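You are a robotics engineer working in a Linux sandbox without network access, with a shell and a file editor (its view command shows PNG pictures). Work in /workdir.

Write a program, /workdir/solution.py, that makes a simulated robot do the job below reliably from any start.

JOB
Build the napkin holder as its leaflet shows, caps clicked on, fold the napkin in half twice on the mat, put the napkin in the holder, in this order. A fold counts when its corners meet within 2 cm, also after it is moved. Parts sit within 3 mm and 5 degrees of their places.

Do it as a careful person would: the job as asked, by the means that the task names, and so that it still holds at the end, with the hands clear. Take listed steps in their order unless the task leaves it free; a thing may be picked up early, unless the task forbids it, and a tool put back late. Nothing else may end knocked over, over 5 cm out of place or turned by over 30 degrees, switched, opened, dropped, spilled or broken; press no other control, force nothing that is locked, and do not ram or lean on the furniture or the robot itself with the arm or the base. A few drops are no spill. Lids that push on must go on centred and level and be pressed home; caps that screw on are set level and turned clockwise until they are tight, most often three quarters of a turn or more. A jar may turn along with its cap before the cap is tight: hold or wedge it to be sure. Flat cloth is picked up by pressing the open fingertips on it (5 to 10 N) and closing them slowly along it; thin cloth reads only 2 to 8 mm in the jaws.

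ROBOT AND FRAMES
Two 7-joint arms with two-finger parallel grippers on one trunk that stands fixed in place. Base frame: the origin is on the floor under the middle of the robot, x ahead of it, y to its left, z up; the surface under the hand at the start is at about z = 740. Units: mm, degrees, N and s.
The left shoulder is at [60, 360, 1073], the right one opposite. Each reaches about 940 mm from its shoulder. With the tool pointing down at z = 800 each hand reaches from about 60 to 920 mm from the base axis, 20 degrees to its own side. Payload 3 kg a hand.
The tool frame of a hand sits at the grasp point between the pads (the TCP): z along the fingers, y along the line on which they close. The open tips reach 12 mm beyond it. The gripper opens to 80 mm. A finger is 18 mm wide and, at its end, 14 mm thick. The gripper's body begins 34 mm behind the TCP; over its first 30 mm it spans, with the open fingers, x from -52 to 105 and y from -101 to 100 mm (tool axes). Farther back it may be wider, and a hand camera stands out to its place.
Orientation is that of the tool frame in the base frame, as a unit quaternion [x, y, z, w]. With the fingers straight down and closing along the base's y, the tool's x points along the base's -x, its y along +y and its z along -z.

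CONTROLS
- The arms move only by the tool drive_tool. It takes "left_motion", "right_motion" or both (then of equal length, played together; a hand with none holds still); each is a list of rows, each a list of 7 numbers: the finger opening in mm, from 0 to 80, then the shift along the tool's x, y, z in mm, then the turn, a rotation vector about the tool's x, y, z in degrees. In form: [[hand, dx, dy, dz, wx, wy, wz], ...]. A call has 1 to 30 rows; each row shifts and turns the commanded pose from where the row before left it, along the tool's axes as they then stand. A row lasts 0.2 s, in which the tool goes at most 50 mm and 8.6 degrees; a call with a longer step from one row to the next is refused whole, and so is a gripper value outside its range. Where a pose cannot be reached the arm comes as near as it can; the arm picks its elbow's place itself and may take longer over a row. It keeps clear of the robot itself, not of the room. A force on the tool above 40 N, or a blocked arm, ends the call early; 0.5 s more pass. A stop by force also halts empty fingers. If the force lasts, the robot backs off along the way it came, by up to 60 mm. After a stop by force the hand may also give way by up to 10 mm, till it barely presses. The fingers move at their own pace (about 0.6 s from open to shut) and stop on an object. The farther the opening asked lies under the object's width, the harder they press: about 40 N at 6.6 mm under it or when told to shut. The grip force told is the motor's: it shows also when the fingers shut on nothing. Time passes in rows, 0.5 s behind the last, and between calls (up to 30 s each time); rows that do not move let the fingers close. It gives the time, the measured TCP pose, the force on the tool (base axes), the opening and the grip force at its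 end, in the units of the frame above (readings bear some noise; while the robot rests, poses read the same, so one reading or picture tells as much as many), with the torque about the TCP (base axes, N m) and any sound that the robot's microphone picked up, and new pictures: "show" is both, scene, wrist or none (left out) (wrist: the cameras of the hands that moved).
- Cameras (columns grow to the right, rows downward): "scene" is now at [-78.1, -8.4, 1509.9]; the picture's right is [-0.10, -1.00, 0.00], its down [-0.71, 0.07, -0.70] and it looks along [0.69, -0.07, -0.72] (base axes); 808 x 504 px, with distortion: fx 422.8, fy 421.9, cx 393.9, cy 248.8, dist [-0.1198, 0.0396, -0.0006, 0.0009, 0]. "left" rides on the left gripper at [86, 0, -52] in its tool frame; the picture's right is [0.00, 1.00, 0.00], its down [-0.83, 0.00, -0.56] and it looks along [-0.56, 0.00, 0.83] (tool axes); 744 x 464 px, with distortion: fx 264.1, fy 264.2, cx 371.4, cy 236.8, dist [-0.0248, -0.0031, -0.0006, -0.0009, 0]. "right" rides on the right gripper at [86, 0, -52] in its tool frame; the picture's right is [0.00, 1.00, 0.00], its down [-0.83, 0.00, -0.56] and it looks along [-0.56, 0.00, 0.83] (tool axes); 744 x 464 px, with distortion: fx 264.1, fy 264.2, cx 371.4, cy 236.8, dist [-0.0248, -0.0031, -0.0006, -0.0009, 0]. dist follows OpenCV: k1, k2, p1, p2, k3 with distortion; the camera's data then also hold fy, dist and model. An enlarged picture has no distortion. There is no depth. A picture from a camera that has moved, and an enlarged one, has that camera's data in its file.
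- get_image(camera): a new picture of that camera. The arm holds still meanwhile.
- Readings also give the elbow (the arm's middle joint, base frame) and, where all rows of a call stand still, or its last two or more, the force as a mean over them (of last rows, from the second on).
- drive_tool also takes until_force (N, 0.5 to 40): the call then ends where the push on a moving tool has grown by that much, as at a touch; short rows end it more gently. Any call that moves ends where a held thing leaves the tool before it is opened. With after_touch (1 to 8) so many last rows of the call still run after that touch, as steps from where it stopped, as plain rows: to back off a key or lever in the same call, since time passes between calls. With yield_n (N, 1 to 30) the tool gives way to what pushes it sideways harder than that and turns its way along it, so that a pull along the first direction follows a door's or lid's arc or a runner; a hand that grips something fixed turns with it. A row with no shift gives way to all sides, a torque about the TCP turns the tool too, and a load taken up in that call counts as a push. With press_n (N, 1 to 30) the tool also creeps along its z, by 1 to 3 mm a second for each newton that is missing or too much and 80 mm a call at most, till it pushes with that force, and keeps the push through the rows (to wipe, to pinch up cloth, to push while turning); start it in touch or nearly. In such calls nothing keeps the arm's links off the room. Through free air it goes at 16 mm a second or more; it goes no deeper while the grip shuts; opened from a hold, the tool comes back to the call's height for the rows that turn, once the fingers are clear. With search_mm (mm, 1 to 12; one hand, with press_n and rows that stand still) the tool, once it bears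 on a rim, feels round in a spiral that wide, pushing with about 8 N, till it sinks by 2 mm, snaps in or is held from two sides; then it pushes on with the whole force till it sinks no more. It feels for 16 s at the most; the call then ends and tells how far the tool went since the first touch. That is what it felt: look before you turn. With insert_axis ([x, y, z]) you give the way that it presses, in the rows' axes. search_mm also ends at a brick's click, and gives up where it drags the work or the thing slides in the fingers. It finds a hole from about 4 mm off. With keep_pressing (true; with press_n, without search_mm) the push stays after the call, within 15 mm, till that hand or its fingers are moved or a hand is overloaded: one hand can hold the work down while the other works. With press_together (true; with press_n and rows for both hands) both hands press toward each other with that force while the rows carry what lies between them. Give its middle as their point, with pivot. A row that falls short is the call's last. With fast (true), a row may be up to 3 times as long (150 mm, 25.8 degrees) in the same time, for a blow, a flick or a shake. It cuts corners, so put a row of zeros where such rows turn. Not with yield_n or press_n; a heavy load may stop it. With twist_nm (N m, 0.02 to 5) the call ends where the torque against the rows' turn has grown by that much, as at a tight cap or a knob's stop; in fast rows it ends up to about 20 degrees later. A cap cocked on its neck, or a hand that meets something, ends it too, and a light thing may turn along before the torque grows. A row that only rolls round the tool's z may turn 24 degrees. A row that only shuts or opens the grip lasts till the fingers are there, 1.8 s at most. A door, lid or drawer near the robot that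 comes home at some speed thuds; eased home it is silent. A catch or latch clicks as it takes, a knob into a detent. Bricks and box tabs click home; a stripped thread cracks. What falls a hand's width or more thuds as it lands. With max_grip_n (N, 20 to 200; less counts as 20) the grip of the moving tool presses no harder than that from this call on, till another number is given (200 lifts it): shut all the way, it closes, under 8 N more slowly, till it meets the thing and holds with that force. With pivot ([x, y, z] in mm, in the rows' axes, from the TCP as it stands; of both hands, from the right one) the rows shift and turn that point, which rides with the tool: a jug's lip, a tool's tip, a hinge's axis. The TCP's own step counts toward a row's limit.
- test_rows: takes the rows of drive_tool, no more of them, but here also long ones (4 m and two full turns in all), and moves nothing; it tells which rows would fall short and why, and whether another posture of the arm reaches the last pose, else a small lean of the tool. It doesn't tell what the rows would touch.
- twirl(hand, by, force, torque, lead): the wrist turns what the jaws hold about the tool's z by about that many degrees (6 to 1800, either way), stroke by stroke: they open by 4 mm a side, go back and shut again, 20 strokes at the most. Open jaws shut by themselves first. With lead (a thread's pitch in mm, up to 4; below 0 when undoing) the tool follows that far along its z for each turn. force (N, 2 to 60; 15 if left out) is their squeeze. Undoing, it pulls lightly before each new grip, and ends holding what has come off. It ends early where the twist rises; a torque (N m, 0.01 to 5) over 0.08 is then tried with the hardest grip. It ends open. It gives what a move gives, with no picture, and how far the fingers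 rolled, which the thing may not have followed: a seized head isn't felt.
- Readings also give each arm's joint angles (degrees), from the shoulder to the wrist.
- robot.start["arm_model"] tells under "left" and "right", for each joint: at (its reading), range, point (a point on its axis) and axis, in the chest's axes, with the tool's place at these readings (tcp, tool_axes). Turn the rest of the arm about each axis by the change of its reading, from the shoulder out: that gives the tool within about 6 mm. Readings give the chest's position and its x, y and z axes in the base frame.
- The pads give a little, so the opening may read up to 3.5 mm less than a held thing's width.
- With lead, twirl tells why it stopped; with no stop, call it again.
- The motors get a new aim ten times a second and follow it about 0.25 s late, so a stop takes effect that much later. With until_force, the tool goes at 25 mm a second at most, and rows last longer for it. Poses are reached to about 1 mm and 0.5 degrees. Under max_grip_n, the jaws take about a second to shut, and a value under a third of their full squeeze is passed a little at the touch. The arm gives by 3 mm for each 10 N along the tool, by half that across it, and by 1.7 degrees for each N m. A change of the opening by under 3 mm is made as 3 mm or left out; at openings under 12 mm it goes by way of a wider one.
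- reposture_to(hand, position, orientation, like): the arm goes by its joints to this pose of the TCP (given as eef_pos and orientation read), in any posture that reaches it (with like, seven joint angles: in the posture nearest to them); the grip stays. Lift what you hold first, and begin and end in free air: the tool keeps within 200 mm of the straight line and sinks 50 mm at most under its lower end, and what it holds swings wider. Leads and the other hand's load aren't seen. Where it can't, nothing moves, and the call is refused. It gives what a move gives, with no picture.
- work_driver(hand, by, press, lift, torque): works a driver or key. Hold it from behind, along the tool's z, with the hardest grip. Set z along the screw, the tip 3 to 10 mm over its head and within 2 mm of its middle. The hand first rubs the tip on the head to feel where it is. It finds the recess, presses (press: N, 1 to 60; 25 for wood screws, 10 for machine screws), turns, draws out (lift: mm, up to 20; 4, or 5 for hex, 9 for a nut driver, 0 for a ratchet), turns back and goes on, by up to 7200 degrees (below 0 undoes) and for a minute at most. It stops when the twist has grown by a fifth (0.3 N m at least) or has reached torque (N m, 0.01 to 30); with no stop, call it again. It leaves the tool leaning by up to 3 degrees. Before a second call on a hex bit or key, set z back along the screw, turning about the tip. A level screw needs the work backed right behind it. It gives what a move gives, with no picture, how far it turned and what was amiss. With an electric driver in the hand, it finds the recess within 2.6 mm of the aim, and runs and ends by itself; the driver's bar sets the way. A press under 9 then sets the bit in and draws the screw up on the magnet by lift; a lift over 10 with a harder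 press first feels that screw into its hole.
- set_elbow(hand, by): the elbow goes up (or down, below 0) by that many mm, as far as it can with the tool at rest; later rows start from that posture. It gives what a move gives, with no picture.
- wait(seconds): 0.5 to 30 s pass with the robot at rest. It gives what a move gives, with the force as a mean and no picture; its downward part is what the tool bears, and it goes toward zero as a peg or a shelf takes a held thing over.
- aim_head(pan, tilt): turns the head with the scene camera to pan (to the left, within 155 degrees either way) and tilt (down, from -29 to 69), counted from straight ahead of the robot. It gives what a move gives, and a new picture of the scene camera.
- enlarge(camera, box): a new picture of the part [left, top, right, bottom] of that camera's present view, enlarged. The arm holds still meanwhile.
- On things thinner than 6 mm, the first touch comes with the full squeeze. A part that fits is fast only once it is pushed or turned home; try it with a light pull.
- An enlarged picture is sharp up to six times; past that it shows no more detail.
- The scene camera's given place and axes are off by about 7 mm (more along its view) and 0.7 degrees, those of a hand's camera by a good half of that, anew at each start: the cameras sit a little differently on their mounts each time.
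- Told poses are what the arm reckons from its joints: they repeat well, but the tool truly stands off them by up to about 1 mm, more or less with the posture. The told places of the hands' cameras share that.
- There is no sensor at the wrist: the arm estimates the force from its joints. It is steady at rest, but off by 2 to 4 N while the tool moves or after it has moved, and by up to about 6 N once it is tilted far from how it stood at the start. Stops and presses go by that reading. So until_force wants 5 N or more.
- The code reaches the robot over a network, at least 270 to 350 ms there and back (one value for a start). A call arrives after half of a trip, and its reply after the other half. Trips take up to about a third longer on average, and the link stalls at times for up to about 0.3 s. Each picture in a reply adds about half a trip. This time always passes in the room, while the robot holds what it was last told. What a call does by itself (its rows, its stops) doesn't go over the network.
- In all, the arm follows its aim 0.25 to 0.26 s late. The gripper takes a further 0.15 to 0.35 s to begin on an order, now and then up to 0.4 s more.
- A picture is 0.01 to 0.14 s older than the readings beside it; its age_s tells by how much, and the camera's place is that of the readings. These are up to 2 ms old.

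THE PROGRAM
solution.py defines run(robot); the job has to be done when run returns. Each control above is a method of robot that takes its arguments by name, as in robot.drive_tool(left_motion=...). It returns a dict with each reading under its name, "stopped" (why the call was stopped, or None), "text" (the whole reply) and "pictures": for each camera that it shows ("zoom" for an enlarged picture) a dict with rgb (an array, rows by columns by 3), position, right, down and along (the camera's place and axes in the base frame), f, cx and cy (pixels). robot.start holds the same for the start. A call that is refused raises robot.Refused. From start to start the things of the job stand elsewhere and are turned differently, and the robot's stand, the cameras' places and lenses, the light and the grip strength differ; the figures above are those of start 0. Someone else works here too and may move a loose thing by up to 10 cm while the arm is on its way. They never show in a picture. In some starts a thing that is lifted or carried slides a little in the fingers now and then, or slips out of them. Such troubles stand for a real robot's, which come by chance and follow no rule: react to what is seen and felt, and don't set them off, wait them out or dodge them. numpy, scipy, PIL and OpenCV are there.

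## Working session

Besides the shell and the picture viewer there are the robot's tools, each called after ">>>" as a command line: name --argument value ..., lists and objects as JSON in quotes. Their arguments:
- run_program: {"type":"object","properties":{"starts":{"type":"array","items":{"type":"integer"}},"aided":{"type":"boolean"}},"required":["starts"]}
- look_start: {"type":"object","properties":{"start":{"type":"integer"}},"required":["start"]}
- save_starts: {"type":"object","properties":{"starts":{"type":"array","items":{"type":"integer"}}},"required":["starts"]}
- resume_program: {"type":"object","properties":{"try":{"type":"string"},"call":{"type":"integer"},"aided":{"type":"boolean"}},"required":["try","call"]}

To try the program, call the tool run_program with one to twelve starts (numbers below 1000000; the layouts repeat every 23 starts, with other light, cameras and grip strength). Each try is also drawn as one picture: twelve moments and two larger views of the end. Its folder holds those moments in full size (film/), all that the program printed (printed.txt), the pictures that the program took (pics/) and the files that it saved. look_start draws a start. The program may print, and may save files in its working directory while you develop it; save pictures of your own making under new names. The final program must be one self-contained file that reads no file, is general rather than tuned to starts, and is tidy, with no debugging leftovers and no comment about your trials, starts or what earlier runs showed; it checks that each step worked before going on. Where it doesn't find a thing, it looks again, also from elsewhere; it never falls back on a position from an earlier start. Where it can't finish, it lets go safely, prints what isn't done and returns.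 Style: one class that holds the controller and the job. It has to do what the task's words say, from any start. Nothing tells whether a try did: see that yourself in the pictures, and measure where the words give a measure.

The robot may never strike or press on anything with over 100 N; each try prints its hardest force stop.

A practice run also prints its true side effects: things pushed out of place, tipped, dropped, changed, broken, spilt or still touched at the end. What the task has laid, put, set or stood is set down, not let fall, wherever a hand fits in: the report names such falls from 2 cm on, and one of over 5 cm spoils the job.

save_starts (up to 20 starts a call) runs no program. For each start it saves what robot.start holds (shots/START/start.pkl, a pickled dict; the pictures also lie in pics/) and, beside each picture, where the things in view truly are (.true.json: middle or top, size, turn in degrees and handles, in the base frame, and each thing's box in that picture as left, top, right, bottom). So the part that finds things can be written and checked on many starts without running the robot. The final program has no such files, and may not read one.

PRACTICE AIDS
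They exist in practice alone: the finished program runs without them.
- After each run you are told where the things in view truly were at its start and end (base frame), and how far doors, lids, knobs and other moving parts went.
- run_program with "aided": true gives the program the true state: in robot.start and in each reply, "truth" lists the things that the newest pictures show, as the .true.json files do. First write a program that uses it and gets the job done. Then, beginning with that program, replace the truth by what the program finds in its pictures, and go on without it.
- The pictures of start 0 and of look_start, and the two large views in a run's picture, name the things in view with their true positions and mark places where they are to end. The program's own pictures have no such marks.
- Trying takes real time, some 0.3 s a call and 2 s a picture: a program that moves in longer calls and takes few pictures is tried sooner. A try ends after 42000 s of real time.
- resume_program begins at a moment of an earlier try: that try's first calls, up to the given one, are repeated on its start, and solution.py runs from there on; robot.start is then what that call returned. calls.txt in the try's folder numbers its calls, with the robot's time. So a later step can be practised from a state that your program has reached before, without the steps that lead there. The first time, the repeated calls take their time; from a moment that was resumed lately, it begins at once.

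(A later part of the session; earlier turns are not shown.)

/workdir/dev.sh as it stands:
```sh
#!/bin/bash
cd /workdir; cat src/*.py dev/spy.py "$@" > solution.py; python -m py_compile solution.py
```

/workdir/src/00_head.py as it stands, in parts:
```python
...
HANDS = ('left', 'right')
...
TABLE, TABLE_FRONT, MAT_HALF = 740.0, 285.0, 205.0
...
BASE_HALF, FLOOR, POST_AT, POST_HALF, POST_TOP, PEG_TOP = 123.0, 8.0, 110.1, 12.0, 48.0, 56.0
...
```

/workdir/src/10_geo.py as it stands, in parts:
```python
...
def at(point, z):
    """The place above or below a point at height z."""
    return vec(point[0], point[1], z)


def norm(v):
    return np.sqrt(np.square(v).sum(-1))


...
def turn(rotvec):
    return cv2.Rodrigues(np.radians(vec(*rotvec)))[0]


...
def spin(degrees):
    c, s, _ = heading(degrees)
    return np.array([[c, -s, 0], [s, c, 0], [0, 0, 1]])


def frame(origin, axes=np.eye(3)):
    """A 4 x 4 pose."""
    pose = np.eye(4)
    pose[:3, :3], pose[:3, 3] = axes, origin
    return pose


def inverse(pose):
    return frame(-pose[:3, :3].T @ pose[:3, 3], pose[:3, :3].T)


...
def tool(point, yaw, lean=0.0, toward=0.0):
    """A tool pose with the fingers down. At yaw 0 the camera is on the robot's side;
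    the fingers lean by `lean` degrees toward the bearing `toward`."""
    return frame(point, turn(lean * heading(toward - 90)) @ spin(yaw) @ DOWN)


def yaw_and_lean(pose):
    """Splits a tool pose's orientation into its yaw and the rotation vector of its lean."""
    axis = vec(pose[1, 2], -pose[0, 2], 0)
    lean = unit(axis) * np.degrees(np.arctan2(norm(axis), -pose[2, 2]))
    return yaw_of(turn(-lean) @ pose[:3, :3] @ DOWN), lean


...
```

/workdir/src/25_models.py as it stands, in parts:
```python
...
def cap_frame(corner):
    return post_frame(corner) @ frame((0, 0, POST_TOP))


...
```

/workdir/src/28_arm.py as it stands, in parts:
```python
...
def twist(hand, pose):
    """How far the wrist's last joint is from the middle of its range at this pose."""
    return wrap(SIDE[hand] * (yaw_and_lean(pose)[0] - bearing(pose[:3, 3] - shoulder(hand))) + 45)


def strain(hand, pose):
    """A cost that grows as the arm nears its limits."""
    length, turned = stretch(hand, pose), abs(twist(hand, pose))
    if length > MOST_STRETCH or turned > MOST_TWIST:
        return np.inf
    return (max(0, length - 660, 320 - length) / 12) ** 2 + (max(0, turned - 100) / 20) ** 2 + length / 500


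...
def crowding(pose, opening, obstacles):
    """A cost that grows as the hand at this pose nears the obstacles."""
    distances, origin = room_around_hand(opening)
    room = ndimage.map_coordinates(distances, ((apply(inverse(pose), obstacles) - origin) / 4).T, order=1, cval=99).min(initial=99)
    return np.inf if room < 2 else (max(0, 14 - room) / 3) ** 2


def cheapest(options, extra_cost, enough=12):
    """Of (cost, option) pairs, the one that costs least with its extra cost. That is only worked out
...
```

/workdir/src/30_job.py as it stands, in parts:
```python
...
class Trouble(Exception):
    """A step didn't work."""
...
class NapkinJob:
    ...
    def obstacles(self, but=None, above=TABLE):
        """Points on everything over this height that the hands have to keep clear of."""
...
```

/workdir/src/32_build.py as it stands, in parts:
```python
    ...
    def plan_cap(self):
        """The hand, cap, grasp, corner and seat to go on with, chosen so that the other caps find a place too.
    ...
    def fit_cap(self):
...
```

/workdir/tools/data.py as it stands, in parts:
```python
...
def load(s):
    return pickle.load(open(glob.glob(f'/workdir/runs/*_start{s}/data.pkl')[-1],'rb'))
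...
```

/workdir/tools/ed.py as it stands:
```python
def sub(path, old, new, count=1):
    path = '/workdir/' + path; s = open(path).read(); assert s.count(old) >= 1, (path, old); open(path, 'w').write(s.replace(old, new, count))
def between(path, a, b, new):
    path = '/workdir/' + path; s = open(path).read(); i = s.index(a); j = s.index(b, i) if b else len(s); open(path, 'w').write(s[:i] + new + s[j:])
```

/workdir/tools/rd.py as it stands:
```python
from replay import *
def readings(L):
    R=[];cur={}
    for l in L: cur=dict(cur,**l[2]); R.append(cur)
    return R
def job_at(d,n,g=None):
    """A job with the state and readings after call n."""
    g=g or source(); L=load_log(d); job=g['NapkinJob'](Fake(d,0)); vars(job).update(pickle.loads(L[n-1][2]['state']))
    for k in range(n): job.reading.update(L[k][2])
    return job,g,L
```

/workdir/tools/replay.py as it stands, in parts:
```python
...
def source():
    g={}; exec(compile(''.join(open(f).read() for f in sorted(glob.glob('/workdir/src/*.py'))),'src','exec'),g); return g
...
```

```bash
cd /workdir/tools; cat > ts4.py <<'E'
from rd import *
g=source(); globals().update({k:v for k,v in g.items() if not k.startswith('__')})
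class R: start={}
for H,yaw,c,others in (((652,-169),88,(818,-60),[]),((623,6),90,(801,12),[]),((623,6),90,(801,12),[(788,-35)]),((615,-285),90,(782,-181),[(780,-228)])):
  for seated in (set(),{0,1,2,3}):
    job=NapkinJob(R); job.holder=frame(at(H,740),spin(yaw)); job.leaflet=frame((851,-200,740)); job.seated=seated; job.loose_caps=[frame(at(o,740)) for o in others]; ob=job.obstacles()
    ob=ob[norm(ob[:,:2]-c)<200]; res=[]
    for hand in HANDS:
        for lean in range(-40,41,4):
            for roll in (0,-10,10):
                for dz in (0,3):
                    for y in range(-180,180,10):
                        P=frame(at(c,740),spin(y))@tool((0,0,14.3+dz+abs(lean)/9+abs(roll)/2.5),0,lean)@frame((0,0,0),turn((roll,0,0))); s=strain(hand,P)
                        if s<np.inf: res.append((round(s+crowding(P,34,ob),1),hand[0],lean,roll,dz,y))
    res.sort(); print(c,len(seated),res[:3],[r for r in res if r[3]==0][:2])
E
python ts4.py | sed 's/np.float64//g'; grep -h '"holder"' -A12 ../shots/2/pics/*scene*.true.json ../shots/1/pics/*scene*.true.json | grep -i "yaw" | head -4
```

```text
(818, -60) 0 [((6.8), 'r', 16, -10, 3, 0), ((7.8), 'r', 20, -10, 3, 0), ((8.0), 'r', 16, -10, 0, 0)] [((11.8), 'r', 16, 0, 3, 0), ((12.6), 'r', 20, 0, 3, 0)]
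(818, -60) 4 [((14.4), 'r', 20, -10, 3, 20), ((17.1), 'r', 24, -10, 3, 20), ((18.0), 'r', 16, -10, 3, 20)] [((19.7), 'r', 12, 0, 3, 20), ((20.1), 'r', 16, 0, 3, 20)]
(801, 12) 0 [((2.1), 'l', 24, 10, 3, -10), ((2.5), 'l', 24, 10, 3, -20), ((2.6), 'l', -32, -10, 0, 170)] [((2.8), 'l', 24, 0, 3, -30), ((2.8), 'l', 24, 0, 3, -20)]
(801, 12) 4 [((3.5), 'l', 20, 10, 3, 0), ((5.0), 'l', 24, 10, 3, 0), ((5.4), 'l', 16, 10, 3, 0)] [((6.4), 'l', 20, 0, 3, -10), ((6.9), 'l', 20, 0, 3, 0)]
(801, 12) 0 [((6.8), 'l', -40, -10, 3, -140), ((8.5), 'r', 28, -10, 3, 30), ((8.6), 'l', -40, -10, 0, -140)] [((8.9), 'r', 24, 0, 3, 30), ((10.0), 'r', 28, 0, 3, 30)]
(801, 12) 4 [((13.1), 'l', 28, 10, 3, 0), ((13.3), 'l', 24, 10, 3, 0), ((13.7), 'l', 28, 10, 3, -10)] [((28.9), 'r', 16, 0, 3, 20), ((inf), 'l', -40, 0, 0, -180)]
(782, -181) 0 [((4.2), 'r', 12, 10, 3, 130), ((4.5), 'r', -12, -10, 3, -50), ((5.2), 'r', 8, 10, 3, 130)] [((10.0), 'r', -4, 0, 3, 40), ((13.0), 'r', 8, 0, 0, -40)]
(782, -181) 4 [((9.2), 'r', -8, 10, 3, 40), ((10.0), 'r', -20, -10, 3, 140), ((10.0), 'r', -12, -10, 0, 140)] [((10.0), 'r', -4, 0, 3, 40), ((13.1), 'r', 0, 0, 3, 40)]
{"time_s": 0.0, "things": [{"name": "holder", "centre": [652.0, -169.0, 768.0], "size": [246.0, 246.0, 56.0], "yaw": -93.0, "tilt": 0, "foot_top_z": [740.0, 796.0], "box": [366, 192, 476, 279]}, {"name": "snowflake panel", "centre": [558.0, -382.0, 764.0], "size": [206.0, 6.0, 39.0], "yaw": 32.0, "tilt": 0, "foot_top_z": [744.0, 783.0], "box": [477, 224, 548, 286]}, {"name": "lettered panel", "centre": [577.0, -412.0, 764.0], "size": [206.0, 6.0, 39.0], "yaw": 32.0, "tilt": 0, "foot_top_z": [744.0, 783.0], "box": [487, 218, 557, 278]}, {"name": "snowflake panel", "centre": [596.0, -442.0, 764.0], "size": [206.0, 6.0, 39.0], "yaw": 32.0, "tilt": 0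, "foot_top_z": [744.0, 783.0], "box": [496, 212, 566, 270]}, {"name": "lettered panel", "centre": [616.0, -473.0, 764.0], "size": [206.0, 6.0, 39.0], "yaw": 32.0, "tilt": 0, "foot_top_z": [744.0, 783.0], "box": [506, 207, 575, 263]}, {"name": "snow cap", "centre": [818.0, -60.0, 750.0], "size": [22.0, 22.0, 20.0], "yaw": 67.0, "tilt": 0, "foot_top_z": [740.0, 760.0]}, {"name": "snow cap", "centre": [816.0, -185.0, 750.0], "size": [22.0, 22.0, 20.0], "yaw": -79.0, "tilt": 0, "foot_top_z": [740.0, 760.0], "box": [409, 191, 417, 200]}, {"name": "snow cap", "centre": [755.0, -360.0, 750.0], "size": [22.0, 22.0, 20.0], "yaw": 159.0, "tilt": 0, "foot_top_z": [740.0, 760.0], "box": [475, 201, 484, 210]}, {"name": "snow cap", "centre": [797.0, -477.0, 750.0], "size": [22.0, 22.0, 20.0], "yaw": 21.0, "tilt": 0, "foot_top_z": [740.0, 760.0], "box": [511, 189, 520, 198]}, {"name": "napkin", "centre": [695.0, 201.0, 741.0], "corners": [[529.0, 369.0, 741.0], [525.0, 36.0, 741.0], [861.0, 38.0, 741.0], [864.0, 357.0, 741.0]], "top_z": 751.0, "own_corners": [[529.0, 369.0, 741.0], [525.0, 36.0, 741.0], [861.0, 38.0, 741.0], [864.0, 357.0, 741.0]], "lies_open": 0.98, "box": [190, 192, 335, 297]}, {"name": "mat", "top": [710.0, 160.0, 740.0], "size": [410.0, 410.0], "yaw": 90.0}, {"name": "holder", "top": [652.0, -169.0, 748.0], "size": [206.0, 206.0], "yaw": 87.0}, {"name": "panel rest", "centre": [587.0, -427.0, 748.0], "size": [136.0, 160.0, 16.0], "yaw": -58.0, "tilt": 0, "foot_top_z": [740.0, 756.0], "box": [480, 220, 562, 283]}, {"name": "long snowflake arm", "centre": [585.0, -572.0, 746.0], "size": [118.0, 36.0, 12.0], "yaw": -3.0, "tilt": 0, "foot_top_z": [740.0, 752.0], "box": [565, 227, 588, 262]}]}
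{"time_s": 0.0, "things": [{"name": "holder", "centre": [623.0, 6.0, 768.0], "size": [246.0, 246.0, 56.0], "yaw": -85.0, "tilt": 0, "foot_top_z": [740.0, 796.0], "box": [384, 209, 483, 291]}, {"name": "snowflake panel", "centre": [591.0, -191.0, 764.0], "size": [206.0, 6.0, 39.0], "yaw": -7.0, "tilt": 0, "foot_top_z": [744.0, 783.0], "box": [500, 233, 510, 300]}, {"name": "lettered panel", "centre": [587.0, -227.0, 764.0], "size": [206.0, 6.0, 39.0], "yaw": -7.0, "tilt": 0, "foot_top_z": [744.0, 783.0], "box": [514, 235, 523, 303]}, {"name": "snowflake panel", "centre": [582.0, -263.0, 764.0], "size": [206.0, 6.0, 39.0], "yaw": -7.0, "tilt": 0, "foot_top_z": [744.0, 783.0], "box": [529, 238, 536, 306]}, {"name": "lettered panel", "centre": [578.0, -298.0, 764.0], "size": [206.0, 6.0, 39.0], "yaw": -7.0, "tilt": 0, "foot_top_z": [744.0, 783.0], "box": [543, 240, 551, 309]}, {"name": "snow cap", "centre": [791.0, -140.0, 750.0], "size": [22.0, 22.0, 20.0], "yaw": -171.0, "tilt": 0, "foot_top_z": [740.0, 760.0], "box": [479, 213, 487, 221]}, {"name": "snow cap", "centre": [801.0, 12.0, 750.0], "size": [22.0, 22.0, 20.0], "yaw": -178.0, "tilt": 0, "foot_top_z": [740.0, 760.0], "box": [430, 205, 437, 214]}, {"name": "snow cap", "centre": [788.0, -35.0, 750.0], "size": [22.0, 22.0, 20.0], "yaw": -100.0, "tilt": 0, "foot_top_z": [740.0, 760.0], "box": [445, 209, 453, 218]}, {"name": "snow cap", "centre": [792.0, -245.0, 750.0], "size": [22.0, 22.0, 20.0], "yaw": 100.0, "tilt": 0, "foot_top_z": [740.0, 760.0], "box": [514, 216, 522, 224]}, {"name": "napkin", "centre": [692.0, 366.0, 741.0], "corners": [[490.0, 489.0, 741.0], [566.0, 165.0, 741.0], [892.0, 248.0, 741.0], [818.0, 559.0, 741.0]], "top_z": 751.0, "own_corners": [[490.0, 489.0, 741.0], [566.0, 165.0, 741.0], [892.0,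 248.0, 741.0], [818.0, 559.0, 741.0]], "lies_open": 0.98, "box": [247, 186, 370, 270]}, {"name": "mat", "top": [710.0, 360.0, 740.0], "size": [410.0, 410.0], "yaw": 90.0}, {"name": "holder", "top": [623.0, 6.0, 748.0], "size": [206.0, 206.0], "yaw": 95.0}, {"name": "panel rest", "centre": [585.0, -245.0, 748.0], "size": [136.0, 160.0, 16.0], "yaw": -97.0, "tilt": 0, "foot_top_z": [740.0, 756.0], "box": [496, 244, 552, 304]}, {"name": "long snowflake arm", "centre": [585.0, -372.0, 746.0], "size": [118.0, 36.0, 12.0], "yaw": -3.0, "tilt": 0, "foot_top_z": [740.0, 752.0], "box": [564, 260, 580, 296]}, {"name": "long snowflake arm", "centre": [735.0, -372.0, 746.0], "size": [118.0, 36.0, 12.0], "yaw": 3.0, "tilt": 0, "foot_top_z": [740.0, 752.0], "box": [555, 223, 571, 253]}, {"name": "long snowflake arm", "centre": [585.0, -438.0, 746.0], "size": [118.0, 36.0, 12.0], "yaw": 1.0, "tilt": 0, "foot_top_z": [740.0, 752.0], "box": [587, 263, 605, 299]}]}
```

```bash
cd /workdir/tools; python - <<'E'
from ed import *
between('src/32_build.py','    def plan_cap(','    def fit_cap(','''    def plan_cap(self):
        """The hand, cap, grasp, corner and seat to go on with. Caps that are hard to get at go first, and so do the
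        near posts. The seat is None if the cap has to go by way of the holder's floor, for another hand or grasp."""
        styles = list(itertools.product(HANDS, (0, 12, -12, 18, -18, 24, -24), (0, 3)))

        def ways_at(place, obstacles):
            ways, obstacles = {}, obstacles[norm(obstacles - place) < 260]
            for hand, lean, higher in styles:
                grasp = tool((0, 0, 14.3 + abs(lean) / 9 + higher), 0, lean)
                poses = (frame(place, spin(yaw)) for yaw in range(-180, 180, 10))
                efforts = [(strain(hand, pose @ grasp) + abs(twist(hand, pose @ grasp) - 45) / 200, pose) for pose in poses]
                cost, pose = cheapest(efforts, lambda pose: crowding(pose @ grasp, 34, obstacles), enough=36)
                if pose is not None:
                    ways[hand, lean, higher] = (cost + abs(lean) / 8 + higher / 2, pose, grasp)
            return ways

        picks = [ways_at(cap[:3, 3], self.obstacles(but=cap, above=cap[2, 3])) for cap in self.loose_caps]
        options = []
        for corner in set(range(4)) - self.capped:
            post = (self.holder @ cap_frame(corner))[:3, 3]
            for placing, (effort, seat, _) in ways_at(post, self.obstacles(above=TABLE + PEG_TOP)).items():
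                for ways in filter(None, picks):
                    hardness = min(20, *(way[0] for way in ways.values()))
                    options += [(cost + effort + 80 * (taking != placing) + 0.03 * post[0] - 1.5 * hardness,
                                 taking[0], source, grasp, corner, inverse(self.holder) @ seat if taking == placing else None)
                                for taking, (cost, source, grasp) in ways.items()]
        if not options:
            raise Trouble('no cap can be brought to a post')
        return min(options, key=lambda option: option[0])[1:]

''')
E
cat > ts5.py <<'E'
from rd import *
import json,time
g=source(); globals().update({k:v for k,v in g.items() if not k.startswith('__')})
class R: start={}
for s in map(int,sys.argv[1:]):
    T=sum((json.load(open(x))['things'] for x in glob.glob('/workdir/shots/%d/pics/*.true.json'%s)),[])
    H=[t for t in T if t['name']=='holder' and 'centre' in t][0]; C={tuple(t['centre']) for t in T if t['name']=='snow cap' and 'centre' in t}
    job=NapkinJob(R); job.holder=frame(at(H['centre'],740),spin(H['yaw'])); job.leaflet=frame((851,-200,740)); job.seated={0,1,2,3}; job.loose_caps=[frame(at(o,740)) for o in C]; out=[]; t=time.time()
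    for _ in range(8):
        if len(job.capped)==4: break
        try: h,src,gr,k,seat=job.plan_cap()
        except Trouble: out.append('FAIL'); break
        cap=min(job.loose_caps,key=lambda c:norm(c[:3,3]-src[:3,3])); cr=crowding(src@gr,34,job.obstacles(but=cap,above=cap[2,3]))
        job.loose_caps=[c for c in job.loose_caps if c is not cap]; out.append('%s l%d z%d room%.0f%s'%(h[0],norm(yaw_and_lean(gr)[1]),gr[2,3],14-3*cr**.5,' RELAY' if seat is None else ''))
        if seat is None: job.loose_caps.append(frame(at(job.holder[:3,3],748)))
        else: job.capped.add(k)
    print(s,'%.0fs'%(time.time()-t),' | '.join(out))
E
python ts5.py $(seq 0 22)
```

```text
0 2s r l0 z14 room12 | r l0 z14 room14 | r l0 z14 room14 | r l12 z15 room14
1 2s r l0 z14 room14 | r l24 z19 room3 | r l12 z15 room10 | r l24 z16 room14
2 2s r l12 z15 room4 | r l12 z15 room10 | r l0 z14 room13 | r l12 z15 room14
3 2s r l12 z15 room14 | l l24 z16 room10 | r l12 z15 room14 | l l12 z15 room13
4 2s l l0 z14 room14 | r l0 z14 room14 | r l0 z14 room14 | l l24 z16 room14
5 2s l l24 z16 room6 | r l18 z16 room11 | r l12 z15 room13 | r l0 z14 room14
6 2s r l18 z16 room9 | r l0 z14 room14 | l l24 z16 room9 | r l12 z15 room14
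7 2s l l24 z16 room10 | r l0 z14 room14 | l l12 z15 room14 | r l24 z16 room14
8 2s r l0 z14 room14 | r l0 z14 room10 | r l0 z14 room14 | r l12 z15 room14
9 2s r l24 z16 room10 | r l0 z14 room14 | r l0 z14 room14 | r l12 z15 room14
10 2s r l0 z14 room9 | l l0 z14 room14 | r l0 z14 room13 | r l12 z15 room12
11 2s r l0 z14 room14 | r l24 z16 room10 | r l0 z14 room14 | r l0 z14 room14
12 2s r l0 z17 room4 | r l0 z14 room13 | r l0 z14 room14 | r l0 z14 room14
13 2s r l0 z14 room14 | r l0 z14 room14 | r l12 z15 room14 | r l18 z16 room14
14 2s r l0 z14 room14 | r l0 z14 room14 | r l12 z15 room14 | r l18 z16 room11
15 2s r l0 z14 room14 | l l24 z16 room10 | l l12 z15 room12 | r l0 z14 room14
16 2s r l0 z14 room14 | r l0 z14 room14 | r l0 z14 room14 | r l0 z14 room14
17 2s r l0 z14 room14 | r l0 z14 room14 | r l0 z14 room14 | r l24 z16 room14
18 2s r l0 z14 room10 | r l0 z14 room12 | r l0 z14 room14 | r l0 z14 room14
19 2s r l0 z14 room14 | r l0 z14 room14 | r l12 z15 room11 | l l24 z16 room14
20 2s r l24 z16 room14 | l l0 z14 room12 | r l0 z14 room12 | r l12 z15 room14
21 2s r l0 z14 room11 | r l0 z14 room14 | r l0 z14 room14 | r l0 z14 room14
22 2s r l0 z14 room14 | l l12 z15 room14 | r l0 z14 room14 | r l12 z15 room14
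```

```bash
cd /workdir; ./dev.sh dev/m6.py
```

```text
(no output)
```

>>> run_program --starts '[104,115,116,117,118,120,1006,1007,1008,1009]' --aided true

```text
start 104: the program ran to its end; ended at 812 s after 381 calls; force stops 0; side effects: none; picture: runs/190_start104/film.png
truly, at the start (base frame, mm): holder middle [615.0, -285.0, 768.0], turned 86.0 degrees; snowflake panel middle [530.0, -481.0, 764.0], turned -18.0 degrees; lettered panel middle [519.0, -516.0, 764.0], turned -18.0 degrees; snowflake panel middle [509.0, -550.0, 764.0], turned -18.0 degrees; lettered panel middle [498.0, -584.0, 764.0], turned -18.0 degrees; snow cap middle [782.0, -181.0, 750.0], turned -86.0 degrees; snow cap middle [780.0, -228.0, 750.0], turned -61.0 degrees; snow cap middle [799.0, -310.0, 750.0], turned -96.0 degrees; snow cap middle [798.0, -431.0, 750.0], turned 54.0 degrees; napkin middle [750.0, 99.0, 741.0], its own corners [[564.0, 245.0, 741.0], [601.0, -86.0, 741.0], [935.0, -42.0, 741.0], [899.0, 275.0, 741.0]], 98% lying open; mat top [710.0, 60.0, 740.0], turned 90.0 degrees; holder top [615.0, -285.0, 748.0], turned -94.0 degrees; panel rest middle [514.0, -533.0, 748.0], turned -108.0 degrees; long snowflake arm middle [585.0, -672.0, 746.0], turned -3.0 degrees; long snowflake arm middle [585.0, -738.0, 746.0], turned 1.0 degrees
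truly, at the end (base frame, mm): holder middle [616.0, -287.0, 768.0], turned 85.0 degrees; snowflake panel middle [606.0, -397.0, 768.0], turned -5.0 degrees; lettered panel middle [507.0, -277.0, 768.0], turned 85.0 degrees; snowflake panel middle [625.0, -177.0, 768.0], turned -5.0 degrees; lettered panel middle [726.0, -297.0, 768.0], turned 85.0 degrees; snow cap middle [516.0, -168.0, 798.0], turned -86.0 degrees; snow cap middle [497.0, -387.0, 798.0], turned -13.0 degrees; snow cap middle [736.0, -187.0, 798.0], turned -86.0 degrees; snow cap middle [717.0, -406.0, 798.0], turned 42.0 degrees; napkin middle [456.0, -263.0, 749.0], its own corners [[491.0, -179.0, 741.0], [449.0, -180.0, 741.0], [462.0, -183.0, 741.0], [467.0, -185.0, 740.0]], 14% lying open; mat top [710.0, 60.0, 740.0], turned 90.0 degrees; holder top [616.0, -287.0, 748.0], turned -95.0 degrees; star ornament pack middle [550.0, 560.0, 778.0], turned -90.0 degrees; snowflake ornament pack middle [650.0, 560.0, 778.0], turned -84.0 degrees; panel rest middle [514.0, -534.0, 748.0], turned -108.0 degrees; penguin ornament pack middle [750.0, 560.0, 778.0], turned -87.0 degrees
a hand fell short of its goal
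the napkin isn't found
the napkin isn't found
the napkin isn't found
a step failed again and again
Not done: 1 napkin to lay in the holder.
calls 381 time 811

start 115: the program ran to its end; ended at 865 s after 398 calls; force stops 0; side effects: none; picture: runs/190_start115/film.png
truly, at the start (base frame, mm): holder middle [559.0, -224.0, 768.0], turned -90.0 degrees; snowflake panel middle [542.0, -397.0, 764.0], turned -5.0 degrees; lettered panel middle [539.0, -433.0, 764.0], turned -5.0 degrees; snowflake panel middle [536.0, -469.0, 764.0], turned -5.0 degrees; lettered panel middle [533.0, -505.0, 764.0], turned -5.0 degrees; snow cap middle [799.0, -342.0, 750.0], turned -120.0 degrees; snow cap middle [808.0, -161.0, 750.0], turned -72.0 degrees; snow cap middle [744.0, -293.0, 750.0], turned -70.0 degrees; snow cap middle [723.0, -125.0, 750.0], turned 54.0 degrees; napkin middle [725.0, 181.0, 741.0], its own corners [[540.0, 328.0, 741.0], [576.0, -4.0, 741.0], [910.0, 40.0, 741.0], [874.0, 356.0, 741.0]], 98% lying open; mat top [710.0, 110.0, 740.0], turned 90.0 degrees; holder top [559.0, -224.0, 748.0], turned 90.0 degrees; panel rest middle [538.0, -451.0, 748.0], turned -95.0 degrees; long snowflake arm middle [585.0, -622.0, 746.0], turned -3.0 degrees; napkin holder leaflet middle [944.0, -315.0, 873.0], turned -90.0 degrees; long snowflake arm middle [735.0, -622.0, 746.0], turned 3.0 degrees
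truly, at the end (base frame, mm): holder middle [554.0, -232.0, 768.0], turned -90.0 degrees; snowflake panel middle [555.0, -342.0, 768.0], turned 0.0 degrees; lettered panel middle [444.0, -232.0, 768.0], turned 90.0 degrees; snowflake panel middle [554.0, -122.0, 768.0], turned 0.0 degrees; lettered panel middle [665.0, -232.0, 768.0], turned 90.0 degrees; snow cap middle [444.0, -122.0, 799.0], turned -101.0 degrees; snow cap middle [444.0, -342.0, 798.0], turned 28.0 degrees; snow cap middle [664.0, -122.0, 798.0], turned -52.0 degrees; snow cap middle [664.0, -342.0, 798.0], turned 34.0 degrees; napkin middle [614.0, 91.0, 742.0], its own corners [[548.0, 179.0, 741.0], [543.0, 181.0, 744.0], [543.0, 180.0, 742.0], [546.0, 175.0, 741.0]], 27% lying open; mat top [710.0, 110.0, 740.0], turned 90.0 degrees; holder top [554.0, -232.0, 748.0], turned 90.0 degrees; star ornament pack middle [550.0, 610.0, 778.0], turned -90.0 degrees; snowflake ornament pack middle [650.0, 610.0, 778.0], turned -84.0 degrees; panel rest middle [538.0, -452.0, 748.0], turned -95.0 degrees; penguin ornament pack middle [750.0, 610.0, 778.0], turned -87.0 degrees
the jaws don't hold all the layers
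the jaws don't hold all the layers
the jaws don't hold all the layers
the jaws don't hold all the layers
a step failed again and again
Not done: 1 napkin to lay in the holder.
calls 398 time 865

start 116: the program ran to its end; ended at 662 s after 308 calls; force stops 0; side effects: none; picture: runs/190_start116/film.png
truly, at the start (base frame, mm): holder middle [623.0, 6.0, 768.0], turned -85.0 degrees; snowflake panel middle [591.0, -191.0, 764.0], turned -7.0 degrees; lettered panel middle [587.0, -227.0, 764.0], turned -7.0 degrees; snowflake panel middle [582.0, -263.0, 764.0], turned -7.0 degrees; lettered panel middle [578.0, -298.0, 764.0], turned -7.0 degrees; snow cap middle [791.0, -140.0, 750.0], turned -171.0 degrees; snow cap middle [801.0, 12.0, 750.0], turned -178.0 degrees; snow cap middle [788.0, -35.0, 750.0], turned -100.0 degrees; snow cap middle [792.0, -245.0, 750.0], turned 100.0 degrees; napkin middle [692.0, 366.0, 741.0], its own corners [[490.0, 489.0, 741.0], [566.0, 165.0, 741.0], [892.0, 248.0, 741.0], [818.0, 559.0, 741.0]], 98% lying open; mat top [710.0, 360.0, 740.0], turned 90.0 degrees; holder top [623.0, 6.0, 748.0], turned 95.0 degrees; panel rest middle [585.0, -245.0, 748.0], turned -97.0 degrees; long snowflake arm middle [735.0, -372.0, 746.0], turned 3.0 degrees; long snowflake arm middle [585.0, -372.0, 746.0], turned -3.0 degrees; napkin holder leaflet middle [948.0, -42.0, 873.0], turned -89.0 degrees
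truly, at the end (base frame, mm): holder middle [620.0, -4.0, 768.0], turned -85.0 degrees; snowflake panel middle [610.0, 106.0, 768.0], turned 5.0 degrees; lettered panel middle [729.0, 6.0, 768.0], turned 95.0 degrees; snowflake panel middle [631.0, -113.0, 768.0], turned 5.0 degrees; lettered panel middle [510.0, -14.0, 768.0], turned 95.0 degrees; snow cap middle [521.0, -124.0, 799.0], turned -140.0 degrees; snow cap middle [500.0, 96.0, 798.0], turned -147.0 degrees; snow cap middle [719.0, 116.0, 798.0], turned -69.0 degrees; snow cap middle [740.0, -103.0, 798.0], turned 111.0 degrees; napkin middle [572.0, 310.0, 741.0], its own corners [[392.0, 464.0, 741.0], [417.0, 128.0, 741.0], [753.0, 160.0, 741.0], [725.0, 487.0, 741.0]], 99% lying open; mat top [710.0, 360.0, 740.0], turned 90.0 degrees; holder top [620.0, -4.0, 748.0], turned 95.0 degrees; star ornament pack middle [550.0, 860.0, 778.0], turned -90.0 degrees; snowflake ornament pack middle [650.0, 860.0, 778.0], turned -84.0 degrees; panel rest middle [584.0, -248.0, 748.0], turned -97.0 degrees; napkin holder leaflet middle [948.0, -42.0, 873.0], turned -89.0 degrees
the napkin's edge isn't where it was
the napkin's edge isn't where it was
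the napkin's edge isn't where it was
the napkin's edge isn't where it was
the napkin's edge isn't where it was
the napkin's edge isn't where it was
the napkin's edge isn't where it was
the napkin's edge isn't where it was
a step failed again and again
Not done: 2 fold(s) to make, 1 napkin to lay in the holder.
calls 308 time 662

start 117: the program ran to its end; ended at 1192 s after 600 calls; force stops 0; side effects: none; picture: runs/190_start117/film.png
truly, at the start (base frame, mm): holder middle [652.0, -169.0, 768.0], turned -93.0 degrees; snowflake panel middle [558.0, -382.0, 764.0], turned 32.0 degrees; lettered panel middle [577.0, -412.0, 764.0], turned 32.0 degrees; snowflake panel middle [596.0, -442.0, 764.0], turned 32.0 degrees; lettered panel middle [616.0, -473.0, 764.0], turned 32.0 degrees; snow cap middle [818.0, -60.0, 750.0], turned 67.0 degrees; snow cap middle [816.0, -185.0, 750.0], turned -79.0 degrees; snow cap middle [755.0, -360.0, 750.0], turned 159.0 degrees; snow cap middle [797.0, -477.0, 750.0], turned 21.0 degrees; napkin middle [695.0, 201.0, 741.0], its own corners [[529.0, 369.0, 741.0], [525.0, 36.0, 741.0], [861.0, 38.0, 741.0], [864.0, 357.0, 741.0]], 98% lying open; mat top [710.0, 160.0, 740.0], turned 90.0 degrees; holder top [652.0, -169.0, 748.0], turned 87.0 degrees; panel rest middle [587.0, -427.0, 748.0], turned -58.0 degrees; long snowflake arm middle [585.0, -572.0, 746.0], turned -3.0 degrees; long snowflake arm middle [585.0, -638.0, 746.0], turned 1.0 degrees; long snowflake arm middle [735.0, -572.0, 746.0], turned 3.0 degrees
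truly, at the end (base frame, mm): holder middle [656.0, -168.0, 768.0], turned -93.0 degrees; snowflake panel middle [558.0, -382.0, 764.0], turned 32.0 degrees; lettered panel middle [546.0, -163.0, 768.0], turned 87.0 degrees; snowflake panel middle [596.0, -442.0, 764.0], turned 32.0 degrees; lettered panel middle [650.0, -178.0, 768.0], turned 63.0 degrees; snow cap middle [818.0, -60.0, 750.0], turned 67.0 degrees; snow cap middle [816.0, -185.0, 750.0], turned -79.0 degrees; snow cap middle [755.0, -360.0, 750.0], turned 159.0 degrees; snow cap middle [797.0, -477.0, 750.0], turned 21.0 degrees; napkin middle [695.0, 201.0, 741.0], its own corners [[529.0, 369.0, 741.0], [525.0, 36.0, 741.0], [861.0, 38.0, 741.0], [864.0, 357.0, 741.0]], 98% lying open; mat top [710.0, 160.0, 740.0], turned 90.0 degrees; holder top [656.0, -168.0, 748.0], turned 87.0 degrees; star ornament pack middle [550.0, 660.0, 778.0], turned -90.0 degrees; snowflake ornament pack middle [650.0, 660.0, 778.0], turned -84.0 degrees; panel rest middle [587.0, -427.0, 748.0], turned -58.0 degrees; penguin ornament pack middle [750.0, 660.0, 778.0], turned -87.0 degrees
the panel has shifted in the fingers
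a move was stopped: stopped in row 4 (right hand): the held thing left the tool; the commanded pose is now the measured one
a move was stopped: stopped in row 5 (right hand): the held thing left the tool; the commanded pose is now the measured one
a move was stopped: stopped in row 4 (right hand): the held thing left the tool; the commanded pose is now the measured one
the panel has shifted in the fingers
a move was stopped: stopped in row 5 (right hand): the held thing left the tool; the commanded pose is now the measured one
a step failed again and again
Not done: 3 panel(s) to slot in, 4 cap(s) to click on, 2 fold(s) to make, 1 napkin to lay in the holder.
calls 600 time 1191

start 118: the program ran to its end; ended at 683 s after 301 calls; force stops 0; side effects: none; picture: runs/190_start118/film.png
truly, at the start (base frame, mm): holder middle [586.0, 24.0, 768.0], turned -92.0 degrees; snowflake panel middle [652.0, -188.0, 764.0], turned -30.0 degrees; lettered panel middle [634.0, -219.0, 764.0], turned -30.0 degrees; snowflake panel middle [616.0, -251.0, 764.0], turned -30.0 degrees; lettered panel middle [598.0, -282.0, 764.0], turned -30.0 degrees; snow cap middle [816.0, 124.0, 750.0], turned 83.0 degrees; snow cap middle [769.0, 57.0, 750.0], turned -125.0 degrees; snow cap middle [773.0, -55.0, 750.0], turned 3.0 degrees; snow cap middle [790.0, -114.0, 750.0], turned 80.0 degrees; napkin middle [710.0, 360.0, 741.0], its own corners [[525.0, 508.0, 741.0], [560.0, 177.0, 741.0], [894.0, 219.0, 741.0], [860.0, 536.0, 741.0]], 98% lying open; mat top [710.0, 360.0, 740.0], turned 90.0 degrees; holder top [586.0, 24.0, 748.0], turned 88.0 degrees; panel rest middle [625.0, -235.0, 748.0], turned -120.0 degrees; long snowflake arm middle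 [585.0, -372.0, 746.0], turned -3.0 degrees; long snowflake arm middle [735.0, -372.0, 746.0], turned 3.0 degrees; long snowflake arm middle [585.0, -438.0, 746.0], turned 1.0 degrees
truly, at the end (base frame, mm): holder middle [584.0, 19.0, 768.0], turned -92.0 degrees; snowflake panel middle [588.0, 130.0, 768.0], turned -2.0 degrees; lettered panel middle [694.0, 15.0, 768.0], turned 88.0 degrees; snowflake panel middle [580.0, -91.0, 768.0], turned -2.0 degrees; lettered panel middle [474.0, 24.0, 768.0], turned 88.0 degrees; snow cap middle [478.0, 133.0, 799.0], turned -130.0 degrees; snow cap middle [698.0, 125.0, 798.0], turned 35.0 degrees; snow cap middle [470.0, -87.0, 799.0], turned -128.0 degrees; snow cap middle [690.0, -95.0, 799.0], turned 80.0 degrees; napkin middle [551.0, 341.0, 741.0], its own corners [[394.0, 519.0, 741.0], [370.0, 184.0, 741.0], [707.0, 164.0, 741.0], [728.0, 493.0, 741.0]], 100% lying open; mat top [710.0, 360.0, 740.0], turned 90.0 degrees; holder top [584.0, 19.0, 748.0], turned 88.0 degrees; star ornament pack middle [550.0, 860.0, 778.0], turned -90.0 degrees; snowflake ornament pack middle [650.0, 860.0, 778.0], turned -84.0 degrees; panel rest middle [626.0, -235.0, 748.0], turned -120.0 degrees; penguin ornament pack middle [750.0, 860.0, 778.0], turned -87.0 degrees
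the napkin's edge isn't where it was
the napkin's edge isn't where it was
the napkin's edge isn't where it was
the napkin's edge isn't where it was
the napkin's edge isn't where it was
the napkin's edge isn't where it was
the napkin's edge isn't where it was
the napkin's edge isn't where it was
a step failed again and again
Not done: 2 fold(s) to make, 1 napkin to lay in the holder.
calls 301 time 682

start 120: the program ran to its end; ended at 747 s after 348 calls; force stops 0; side effects: none; picture: runs/190_start120/film.png
truly, at the start (base frame, mm): holder middle [647.0, -97.0, 768.0], turned -84.0 degrees; snowflake panel middle [649.0, -291.0, 764.0], turned -9.0 degrees; lettered panel middle [643.0, -326.0, 764.0], turned -9.0 degrees; snowflake panel middle [638.0, -362.0, 764.0], turned -9.0 degrees; lettered panel middle [632.0, -397.0, 764.0], turned -9.0 degrees; snow cap middle [814.0, -25.0, 750.0], turned -109.0 degrees; snow cap middle [816.0, 42.0, 750.0], turned -106.0 degrees; snow cap middle [813.0, -125.0, 750.0], turned -93.0 degrees; snow cap middle [798.0, -357.0, 750.0], turned 149.0 degrees; napkin middle [652.0, 277.0, 741.0], its own corners [[497.0, 456.0, 741.0], [472.0, 123.0, 741.0], [808.0, 105.0, 741.0], [831.0, 424.0, 741.0]], 98% lying open; mat top [710.0, 260.0, 740.0], turned 90.0 degrees; holder top [647.0, -97.0, 748.0], turned 96.0 degrees; panel rest middle [640.0, -344.0, 748.0], turned -99.0 degrees; long snowflake arm middle [585.0, -472.0, 746.0], turned -3.0 degrees; long snowflake arm middle [585.0, -538.0, 746.0], turned 1.0 degrees; long snowflake arm middle [735.0, -472.0, 746.0], turned 3.0 degrees
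truly, at the end (base frame, mm): holder middle [642.0, -104.0, 768.0], turned -84.0 degrees; snowflake panel middle [631.0, 6.0, 768.0], turned 6.0 degrees; lettered panel middle [752.0, -92.0, 768.0], turned 96.0 degrees; snowflake panel middle [653.0, -213.0, 768.0], turned 6.0 degrees; lettered panel middle [533.0, -115.0, 768.0], turned 96.0 degrees; snow cap middle [522.0, -6.0, 798.0], turned -78.0 degrees; snow cap middle [544.0, -224.0, 798.0], turned -146.0 degrees; snow cap middle [741.0, 17.0, 799.0], turned -74.0 degrees; snow cap middle [763.0, -202.0, 799.0], turned 159.0 degrees; napkin middle [630.0, -110.0, 755.0], its own corners [[698.0, -10.0, 749.0], [689.0, -54.0, 748.0], [699.0, -29.0, 749.0], [693.0, -16.0, 749.0]], 24% lying open; mat top [710.0, 260.0, 740.0], turned 90.0 degrees; holder top [642.0, -104.0, 748.0], turned 96.0 degrees; star ornament pack middle [550.0, 760.0, 778.0], turned -90.0 degrees; snowflake ornament pack middle [650.0, 760.0, 778.0], turned -84.0 degrees; panel rest middle [641.0, -342.0, 748.0], turned -99.0 degrees; penguin ornament pack middle [750.0, 760.0, 778.0], turned -87.0 degrees
the napkin's edge isn't where it was
the napkin's edge isn't where it was
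Done.
calls 348 time 747

start 1006: the program ran to its end; ended at 1023 s after 457 calls; force stops 0; side effects: none; picture: runs/190_start1006/film.png
truly, at the start (base frame, mm): holder middle [563.0, -137.0, 768.0], turned -103.0 degrees; snowflake panel middle [566.0, -339.0, 764.0], turned 1.0 degrees; lettered panel middle [566.0, -375.0, 764.0], turned 1.0 degrees; snowflake panel middle [567.0, -411.0, 764.0], turned 1.0 degrees; lettered panel middle [568.0, -447.0, 764.0], turned 1.0 degrees; snow cap middle [796.0, -26.0, 750.0], turned -103.0 degrees; snow cap middle [748.0, -106.0, 750.0], turned 128.0 degrees; snow cap middle [752.0, -238.0, 750.0], turned -106.0 degrees; snow cap middle [717.0, -315.0, 750.0], turned -76.0 degrees; napkin middle [715.0, 263.0, 741.0], its own corners [[525.0, 403.0, 741.0], [572.0, 73.0, 741.0], [905.0, 128.0, 741.0], [858.0, 444.0, 741.0]], 98% lying open; mat top [710.0, 210.0, 740.0], turned 90.0 degrees; holder top [563.0, -137.0, 748.0], turned 77.0 degrees; panel rest middle [567.0, -393.0, 748.0], turned -89.0 degrees; long snowflake arm middle [585.0, -522.0, 746.0], turned -3.0 degrees; long snowflake arm middle [585.0, -588.0, 746.0], turned 1.0 degrees
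truly, at the end (base frame, mm): holder middle [558.0, -140.0, 768.0], turned -103.0 degrees; snowflake panel middle [533.0, -248.0, 768.0], turned -13.0 degrees; lettered panel middle [450.0, -116.0, 768.0], turned 77.0 degrees; snowflake panel middle [567.0, -223.0, 777.0], turned -22.0 degrees; lettered panel middle [666.0, -165.0, 768.0], turned 77.0 degrees; snow cap middle [796.0, -26.0, 750.0], turned -103.0 degrees; snow cap middle [748.0, -106.0, 750.0], turned 128.0 degrees; snow cap middle [752.0, -238.0, 750.0], turned -106.0 degrees; snow cap middle [717.0, -315.0, 750.0], turned -76.0 degrees; napkin middle [715.0, 263.0, 741.0], its own corners [[525.0, 403.0, 741.0], [572.0, 73.0, 741.0], [905.0, 128.0, 741.0], [858.0, 444.0, 741.0]], 98% lying open; mat top [710.0, 210.0, 740.0], turned 90.0 degrees; holder top [558.0, -140.0, 748.0], turned 77.0 degrees; star ornament pack middle [550.0, 710.0, 778.0], turned -90.0 degrees; snowflake ornament pack middle [650.0, 710.0, 778.0], turned -84.0 degrees; panel rest middle [567.0, -402.0, 748.0], turned -89.0 degrees; penguin ornament pack middle [750.0, 710.0, 778.0], turned -87.0 degrees
DROP
DROP
no blue panel is found
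the white panel isn't where it was
DROP
DROP
the hands can't get at the fallen panel
no white panel is found
calls 457 time 1022

start 1007: the program ran to its end; ended at 363 s after 179 calls; force stops 0; side effects: none; picture: runs/190_start1007/film.png
truly, at the start (base frame, mm): holder middle [610.0, -100.0, 768.0], turned -88.0 degrees; snowflake panel middle [564.0, -292.0, 764.0], turned 3.0 degrees; lettered panel middle [566.0, -328.0, 764.0], turned 3.0 degrees; snowflake panel middle [568.0, -364.0, 764.0], turned 3.0 degrees; lettered panel middle [569.0, -400.0, 764.0], turned 3.0 degrees; snow cap middle [768.0, -100.0, 750.0], turned -75.0 degrees; snow cap middle [806.0, -149.0, 750.0], turned -164.0 degrees; snow cap middle [722.0, -350.0, 750.0], turned -90.0 degrees; snow cap middle [786.0, -252.0, 750.0], turned -52.0 degrees; napkin middle [680.0, 280.0, 741.0], its own corners [[533.0, 466.0, 741.0], [493.0, 135.0, 741.0], [828.0, 101.0, 741.0], [865.0, 418.0, 741.0]], 98% lying open; mat top [710.0, 260.0, 740.0], turned 90.0 degrees; holder top [610.0, -100.0, 748.0], turned 92.0 degrees; panel rest middle [567.0, -346.0, 748.0], turned -87.0 degrees; long snowflake arm middle [585.0, -472.0, 746.0], turned -3.0 degrees; long snowflake arm middle [585.0, -538.0, 746.0], turned 1.0 degrees; long snowflake arm middle [735.0, -472.0, 746.0], turned 3.0 degrees
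truly, at the end (base frame, mm): holder middle [610.0, -100.0, 768.0], turned -88.0 degrees; snowflake panel middle [563.0, -294.0, 764.0], turned 3.0 degrees; lettered panel middle [556.0, -255.0, 743.0], turned 3.0 degrees; snowflake panel middle [567.0, -364.0, 764.0], turned 3.0 degrees; lettered panel middle [569.0, -400.0, 764.0], turned 3.0 degrees; snow cap middle [768.0, -100.0, 750.0], turned -75.0 degrees; snow cap middle [806.0, -149.0, 750.0], turned -164.0 degrees; snow cap middle [722.0, -350.0, 750.0], turned -90.0 degrees; snow cap middle [786.0, -252.0, 750.0], turned -52.0 degrees; napkin middle [680.0, 280.0, 741.0], its own corners [[533.0, 466.0, 741.0], [493.0, 135.0, 741.0], [828.0, 101.0, 741.0], [865.0, 418.0, 741.0]], 98% lying open; mat top [710.0, 260.0, 740.0], turned 90.0 degrees; holder top [610.0, -100.0, 748.0], turned 92.0 degrees; star ornament pack middle [550.0, 760.0, 778.0], turned -90.0 degrees; snowflake ornament pack middle [650.0, 760.0, 778.0], turned -84.0 degrees; panel rest middle [567.0, -346.0, 748.0], turned -87.0 degrees; penguin ornament pack middle [750.0, 760.0, 778.0], turned -87.0 degrees
DROP
the hands can't get at the fallen panel
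the hands can't get at the fallen panel
the hands can't get at the fallen panel
the hands can't get at the fallen panel
the hands can't get at the fallen panel
calls 179 time 362

start 1008: the program ran to its end; ended at 824 s after 365 calls; force stops 0; side effects: none; picture: runs/190_start1008/film.png
truly, at the start (base frame, mm): holder middle [596.0, -92.0, 768.0], turned -87.0 degrees; snowflake panel middle [583.0, -257.0, 764.0], turned 0.0 degrees; lettered panel middle [583.0, -293.0, 764.0], turned 0.0 degrees; snowflake panel middle [583.0, -329.0, 764.0], turned 0.0 degrees; lettered panel middle [583.0, -365.0, 764.0], turned 0.0 degrees; snow cap middle [809.0, 44.0, 750.0], turned -147.0 degrees; snow cap middle [781.0, -103.0, 750.0], turned -62.0 degrees; snow cap middle [737.0, -302.0, 750.0], turned 151.0 degrees; snow cap middle [791.0, -216.0, 750.0], turned 111.0 degrees; napkin middle [683.0, 305.0, 741.0], its own corners [[492.0, 444.0, 741.0], [542.0, 115.0, 741.0], [873.0, 171.0, 741.0], [825.0, 487.0, 741.0]], 98% lying open; mat top [710.0, 260.0, 740.0], turned 90.0 degrees; holder top [596.0, -92.0, 748.0], turned 93.0 degrees; panel rest middle [583.0, -311.0, 748.0], turned -90.0 degrees; long snowflake arm middle [585.0, -472.0, 746.0], turned -3.0 degrees; long snowflake arm middle [735.0, -472.0, 746.0], turned 3.0 degrees; long snowflake arm middle [585.0, -538.0, 746.0], turned 1.0 degrees
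truly, at the end (base frame, mm): holder middle [596.0, -93.0, 768.0], turned -87.0 degrees; snowflake panel middle [583.0, -256.0, 764.0], turned 0.0 degrees; lettered panel middle [583.0, -292.0, 764.0], turned 0.0 degrees; snowflake panel middle [583.0, -328.0, 764.0], turned 0.0 degrees; lettered panel middle [487.0, -99.0, 768.0], turned 93.0 degrees; snow cap middle [809.0, 44.0, 750.0], turned -147.0 degrees; snow cap middle [781.0, -103.0, 750.0], turned -62.0 degrees; snow cap middle [737.0, -302.0, 750.0], turned 151.0 degrees; snow cap middle [791.0, -216.0, 750.0], turned 111.0 degrees; napkin middle [683.0, 305.0, 741.0], its own corners [[492.0, 444.0, 741.0], [542.0, 115.0, 741.0], [873.0, 171.0, 741.0], [825.0, 487.0, 741.0]], 98% lying open; mat top [710.0, 260.0, 740.0], turned 90.0 degrees; holder top [596.0, -93.0, 748.0], turned 93.0 degrees; star ornament pack middle [550.0, 760.0, 778.0], turned -90.0 degrees; snowflake ornament pack middle [650.0, 760.0, 778.0], turned -84.0 degrees; panel rest middle [583.0, -310.0, 748.0], turned -90.0 degrees; penguin ornament pack middle [750.0, 760.0, 778.0], turned -87.0 degrees
DROP
the blue panel isn't where it was
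the blue panel isn't where it was
a hand fell short of its goal
a hand fell short of its goal
a move was stopped: stopped in row 4 (right hand): the held thing left the tool; the commanded pose is now the measured one
calls 365 time 823

start 1009: the program ran to its end; ended at 487 s after 226 calls; force stops 0; side effects: none; picture: runs/190_start1009/film.png
truly, at the start (base frame, mm): holder middle [583.0, -13.0, 768.0], turned -89.0 degrees; snowflake panel middle [632.0, -189.0, 764.0], turned -1.0 degrees; lettered panel middle [632.0, -225.0, 764.0], turned -1.0 degrees; snowflake panel middle [631.0, -261.0, 764.0], turned -1.0 degrees; lettered panel middle [631.0, -297.0, 764.0], turned -1.0 degrees; snow cap middle [798.0, -160.0, 750.0], turned -34.0 degrees; snow cap middle [748.0, 88.0, 750.0], turned -34.0 degrees; snow cap middle [804.0, -2.0, 750.0], turned -66.0 degrees; snow cap middle [756.0, -130.0, 750.0], turned -89.0 degrees; napkin middle [740.0, 377.0, 741.0], its own corners [[532.0, 490.0, 741.0], [624.0, 170.0, 741.0], [946.0, 269.0, 741.0], [857.0, 575.0, 741.0]], 98% lying open; mat top [710.0, 360.0, 740.0], turned 90.0 degrees; holder top [583.0, -13.0, 748.0], turned 91.0 degrees; panel rest middle [632.0, -243.0, 748.0], turned -91.0 degrees; long snowflake arm middle [585.0, -372.0, 746.0], turned -3.0 degrees; long snowflake arm middle [735.0, -372.0, 746.0], turned 3.0 degrees; long snowflake arm middle [585.0, -438.0, 746.0], turned 1.0 degrees
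truly, at the end (base frame, mm): holder middle [581.0, -14.0, 768.0], turned -89.0 degrees; snowflake panel middle [635.0, -185.0, 764.0], turned -2.0 degrees; lettered panel middle [649.0, -160.0, 752.0], turned -2.0 degrees; snowflake panel middle [632.0, -258.0, 764.0], turned -2.0 degrees; lettered panel middle [471.0, -17.0, 768.0], turned -89.0 degrees; snow cap middle [798.0, -160.0, 750.0], turned -34.0 degrees; snow cap middle [748.0, 88.0, 750.0], turned -34.0 degrees; snow cap middle [804.0, -2.0, 750.0], turned -66.0 degrees; snow cap middle [757.0, -130.0, 750.0], turned -88.0 degrees; napkin middle [740.0, 377.0, 741.0], its own corners [[532.0, 490.0, 741.0], [624.0, 170.0, 741.0], [946.0, 269.0, 741.0], [857.0, 575.0, 741.0]], 98% lying open; mat top [710.0, 360.0, 740.0], turned 90.0 degrees; holder top [581.0, -14.0, 748.0], turned 91.0 degrees; star ornament pack middle [550.0, 860.0, 778.0], turned -90.0 degrees; snowflake ornament pack middle [650.0, 860.0, 778.0], turned -84.0 degrees; panel rest middle [633.0, -240.0, 748.0], turned -92.0 degrees; penguin ornament pack middle [750.0, 860.0, 778.0], turned -87.0 degrees
DROP
the jaws missed the part
the jaws missed the part
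DROP
no panel can be brought to its slots
calls 226 time 487
```

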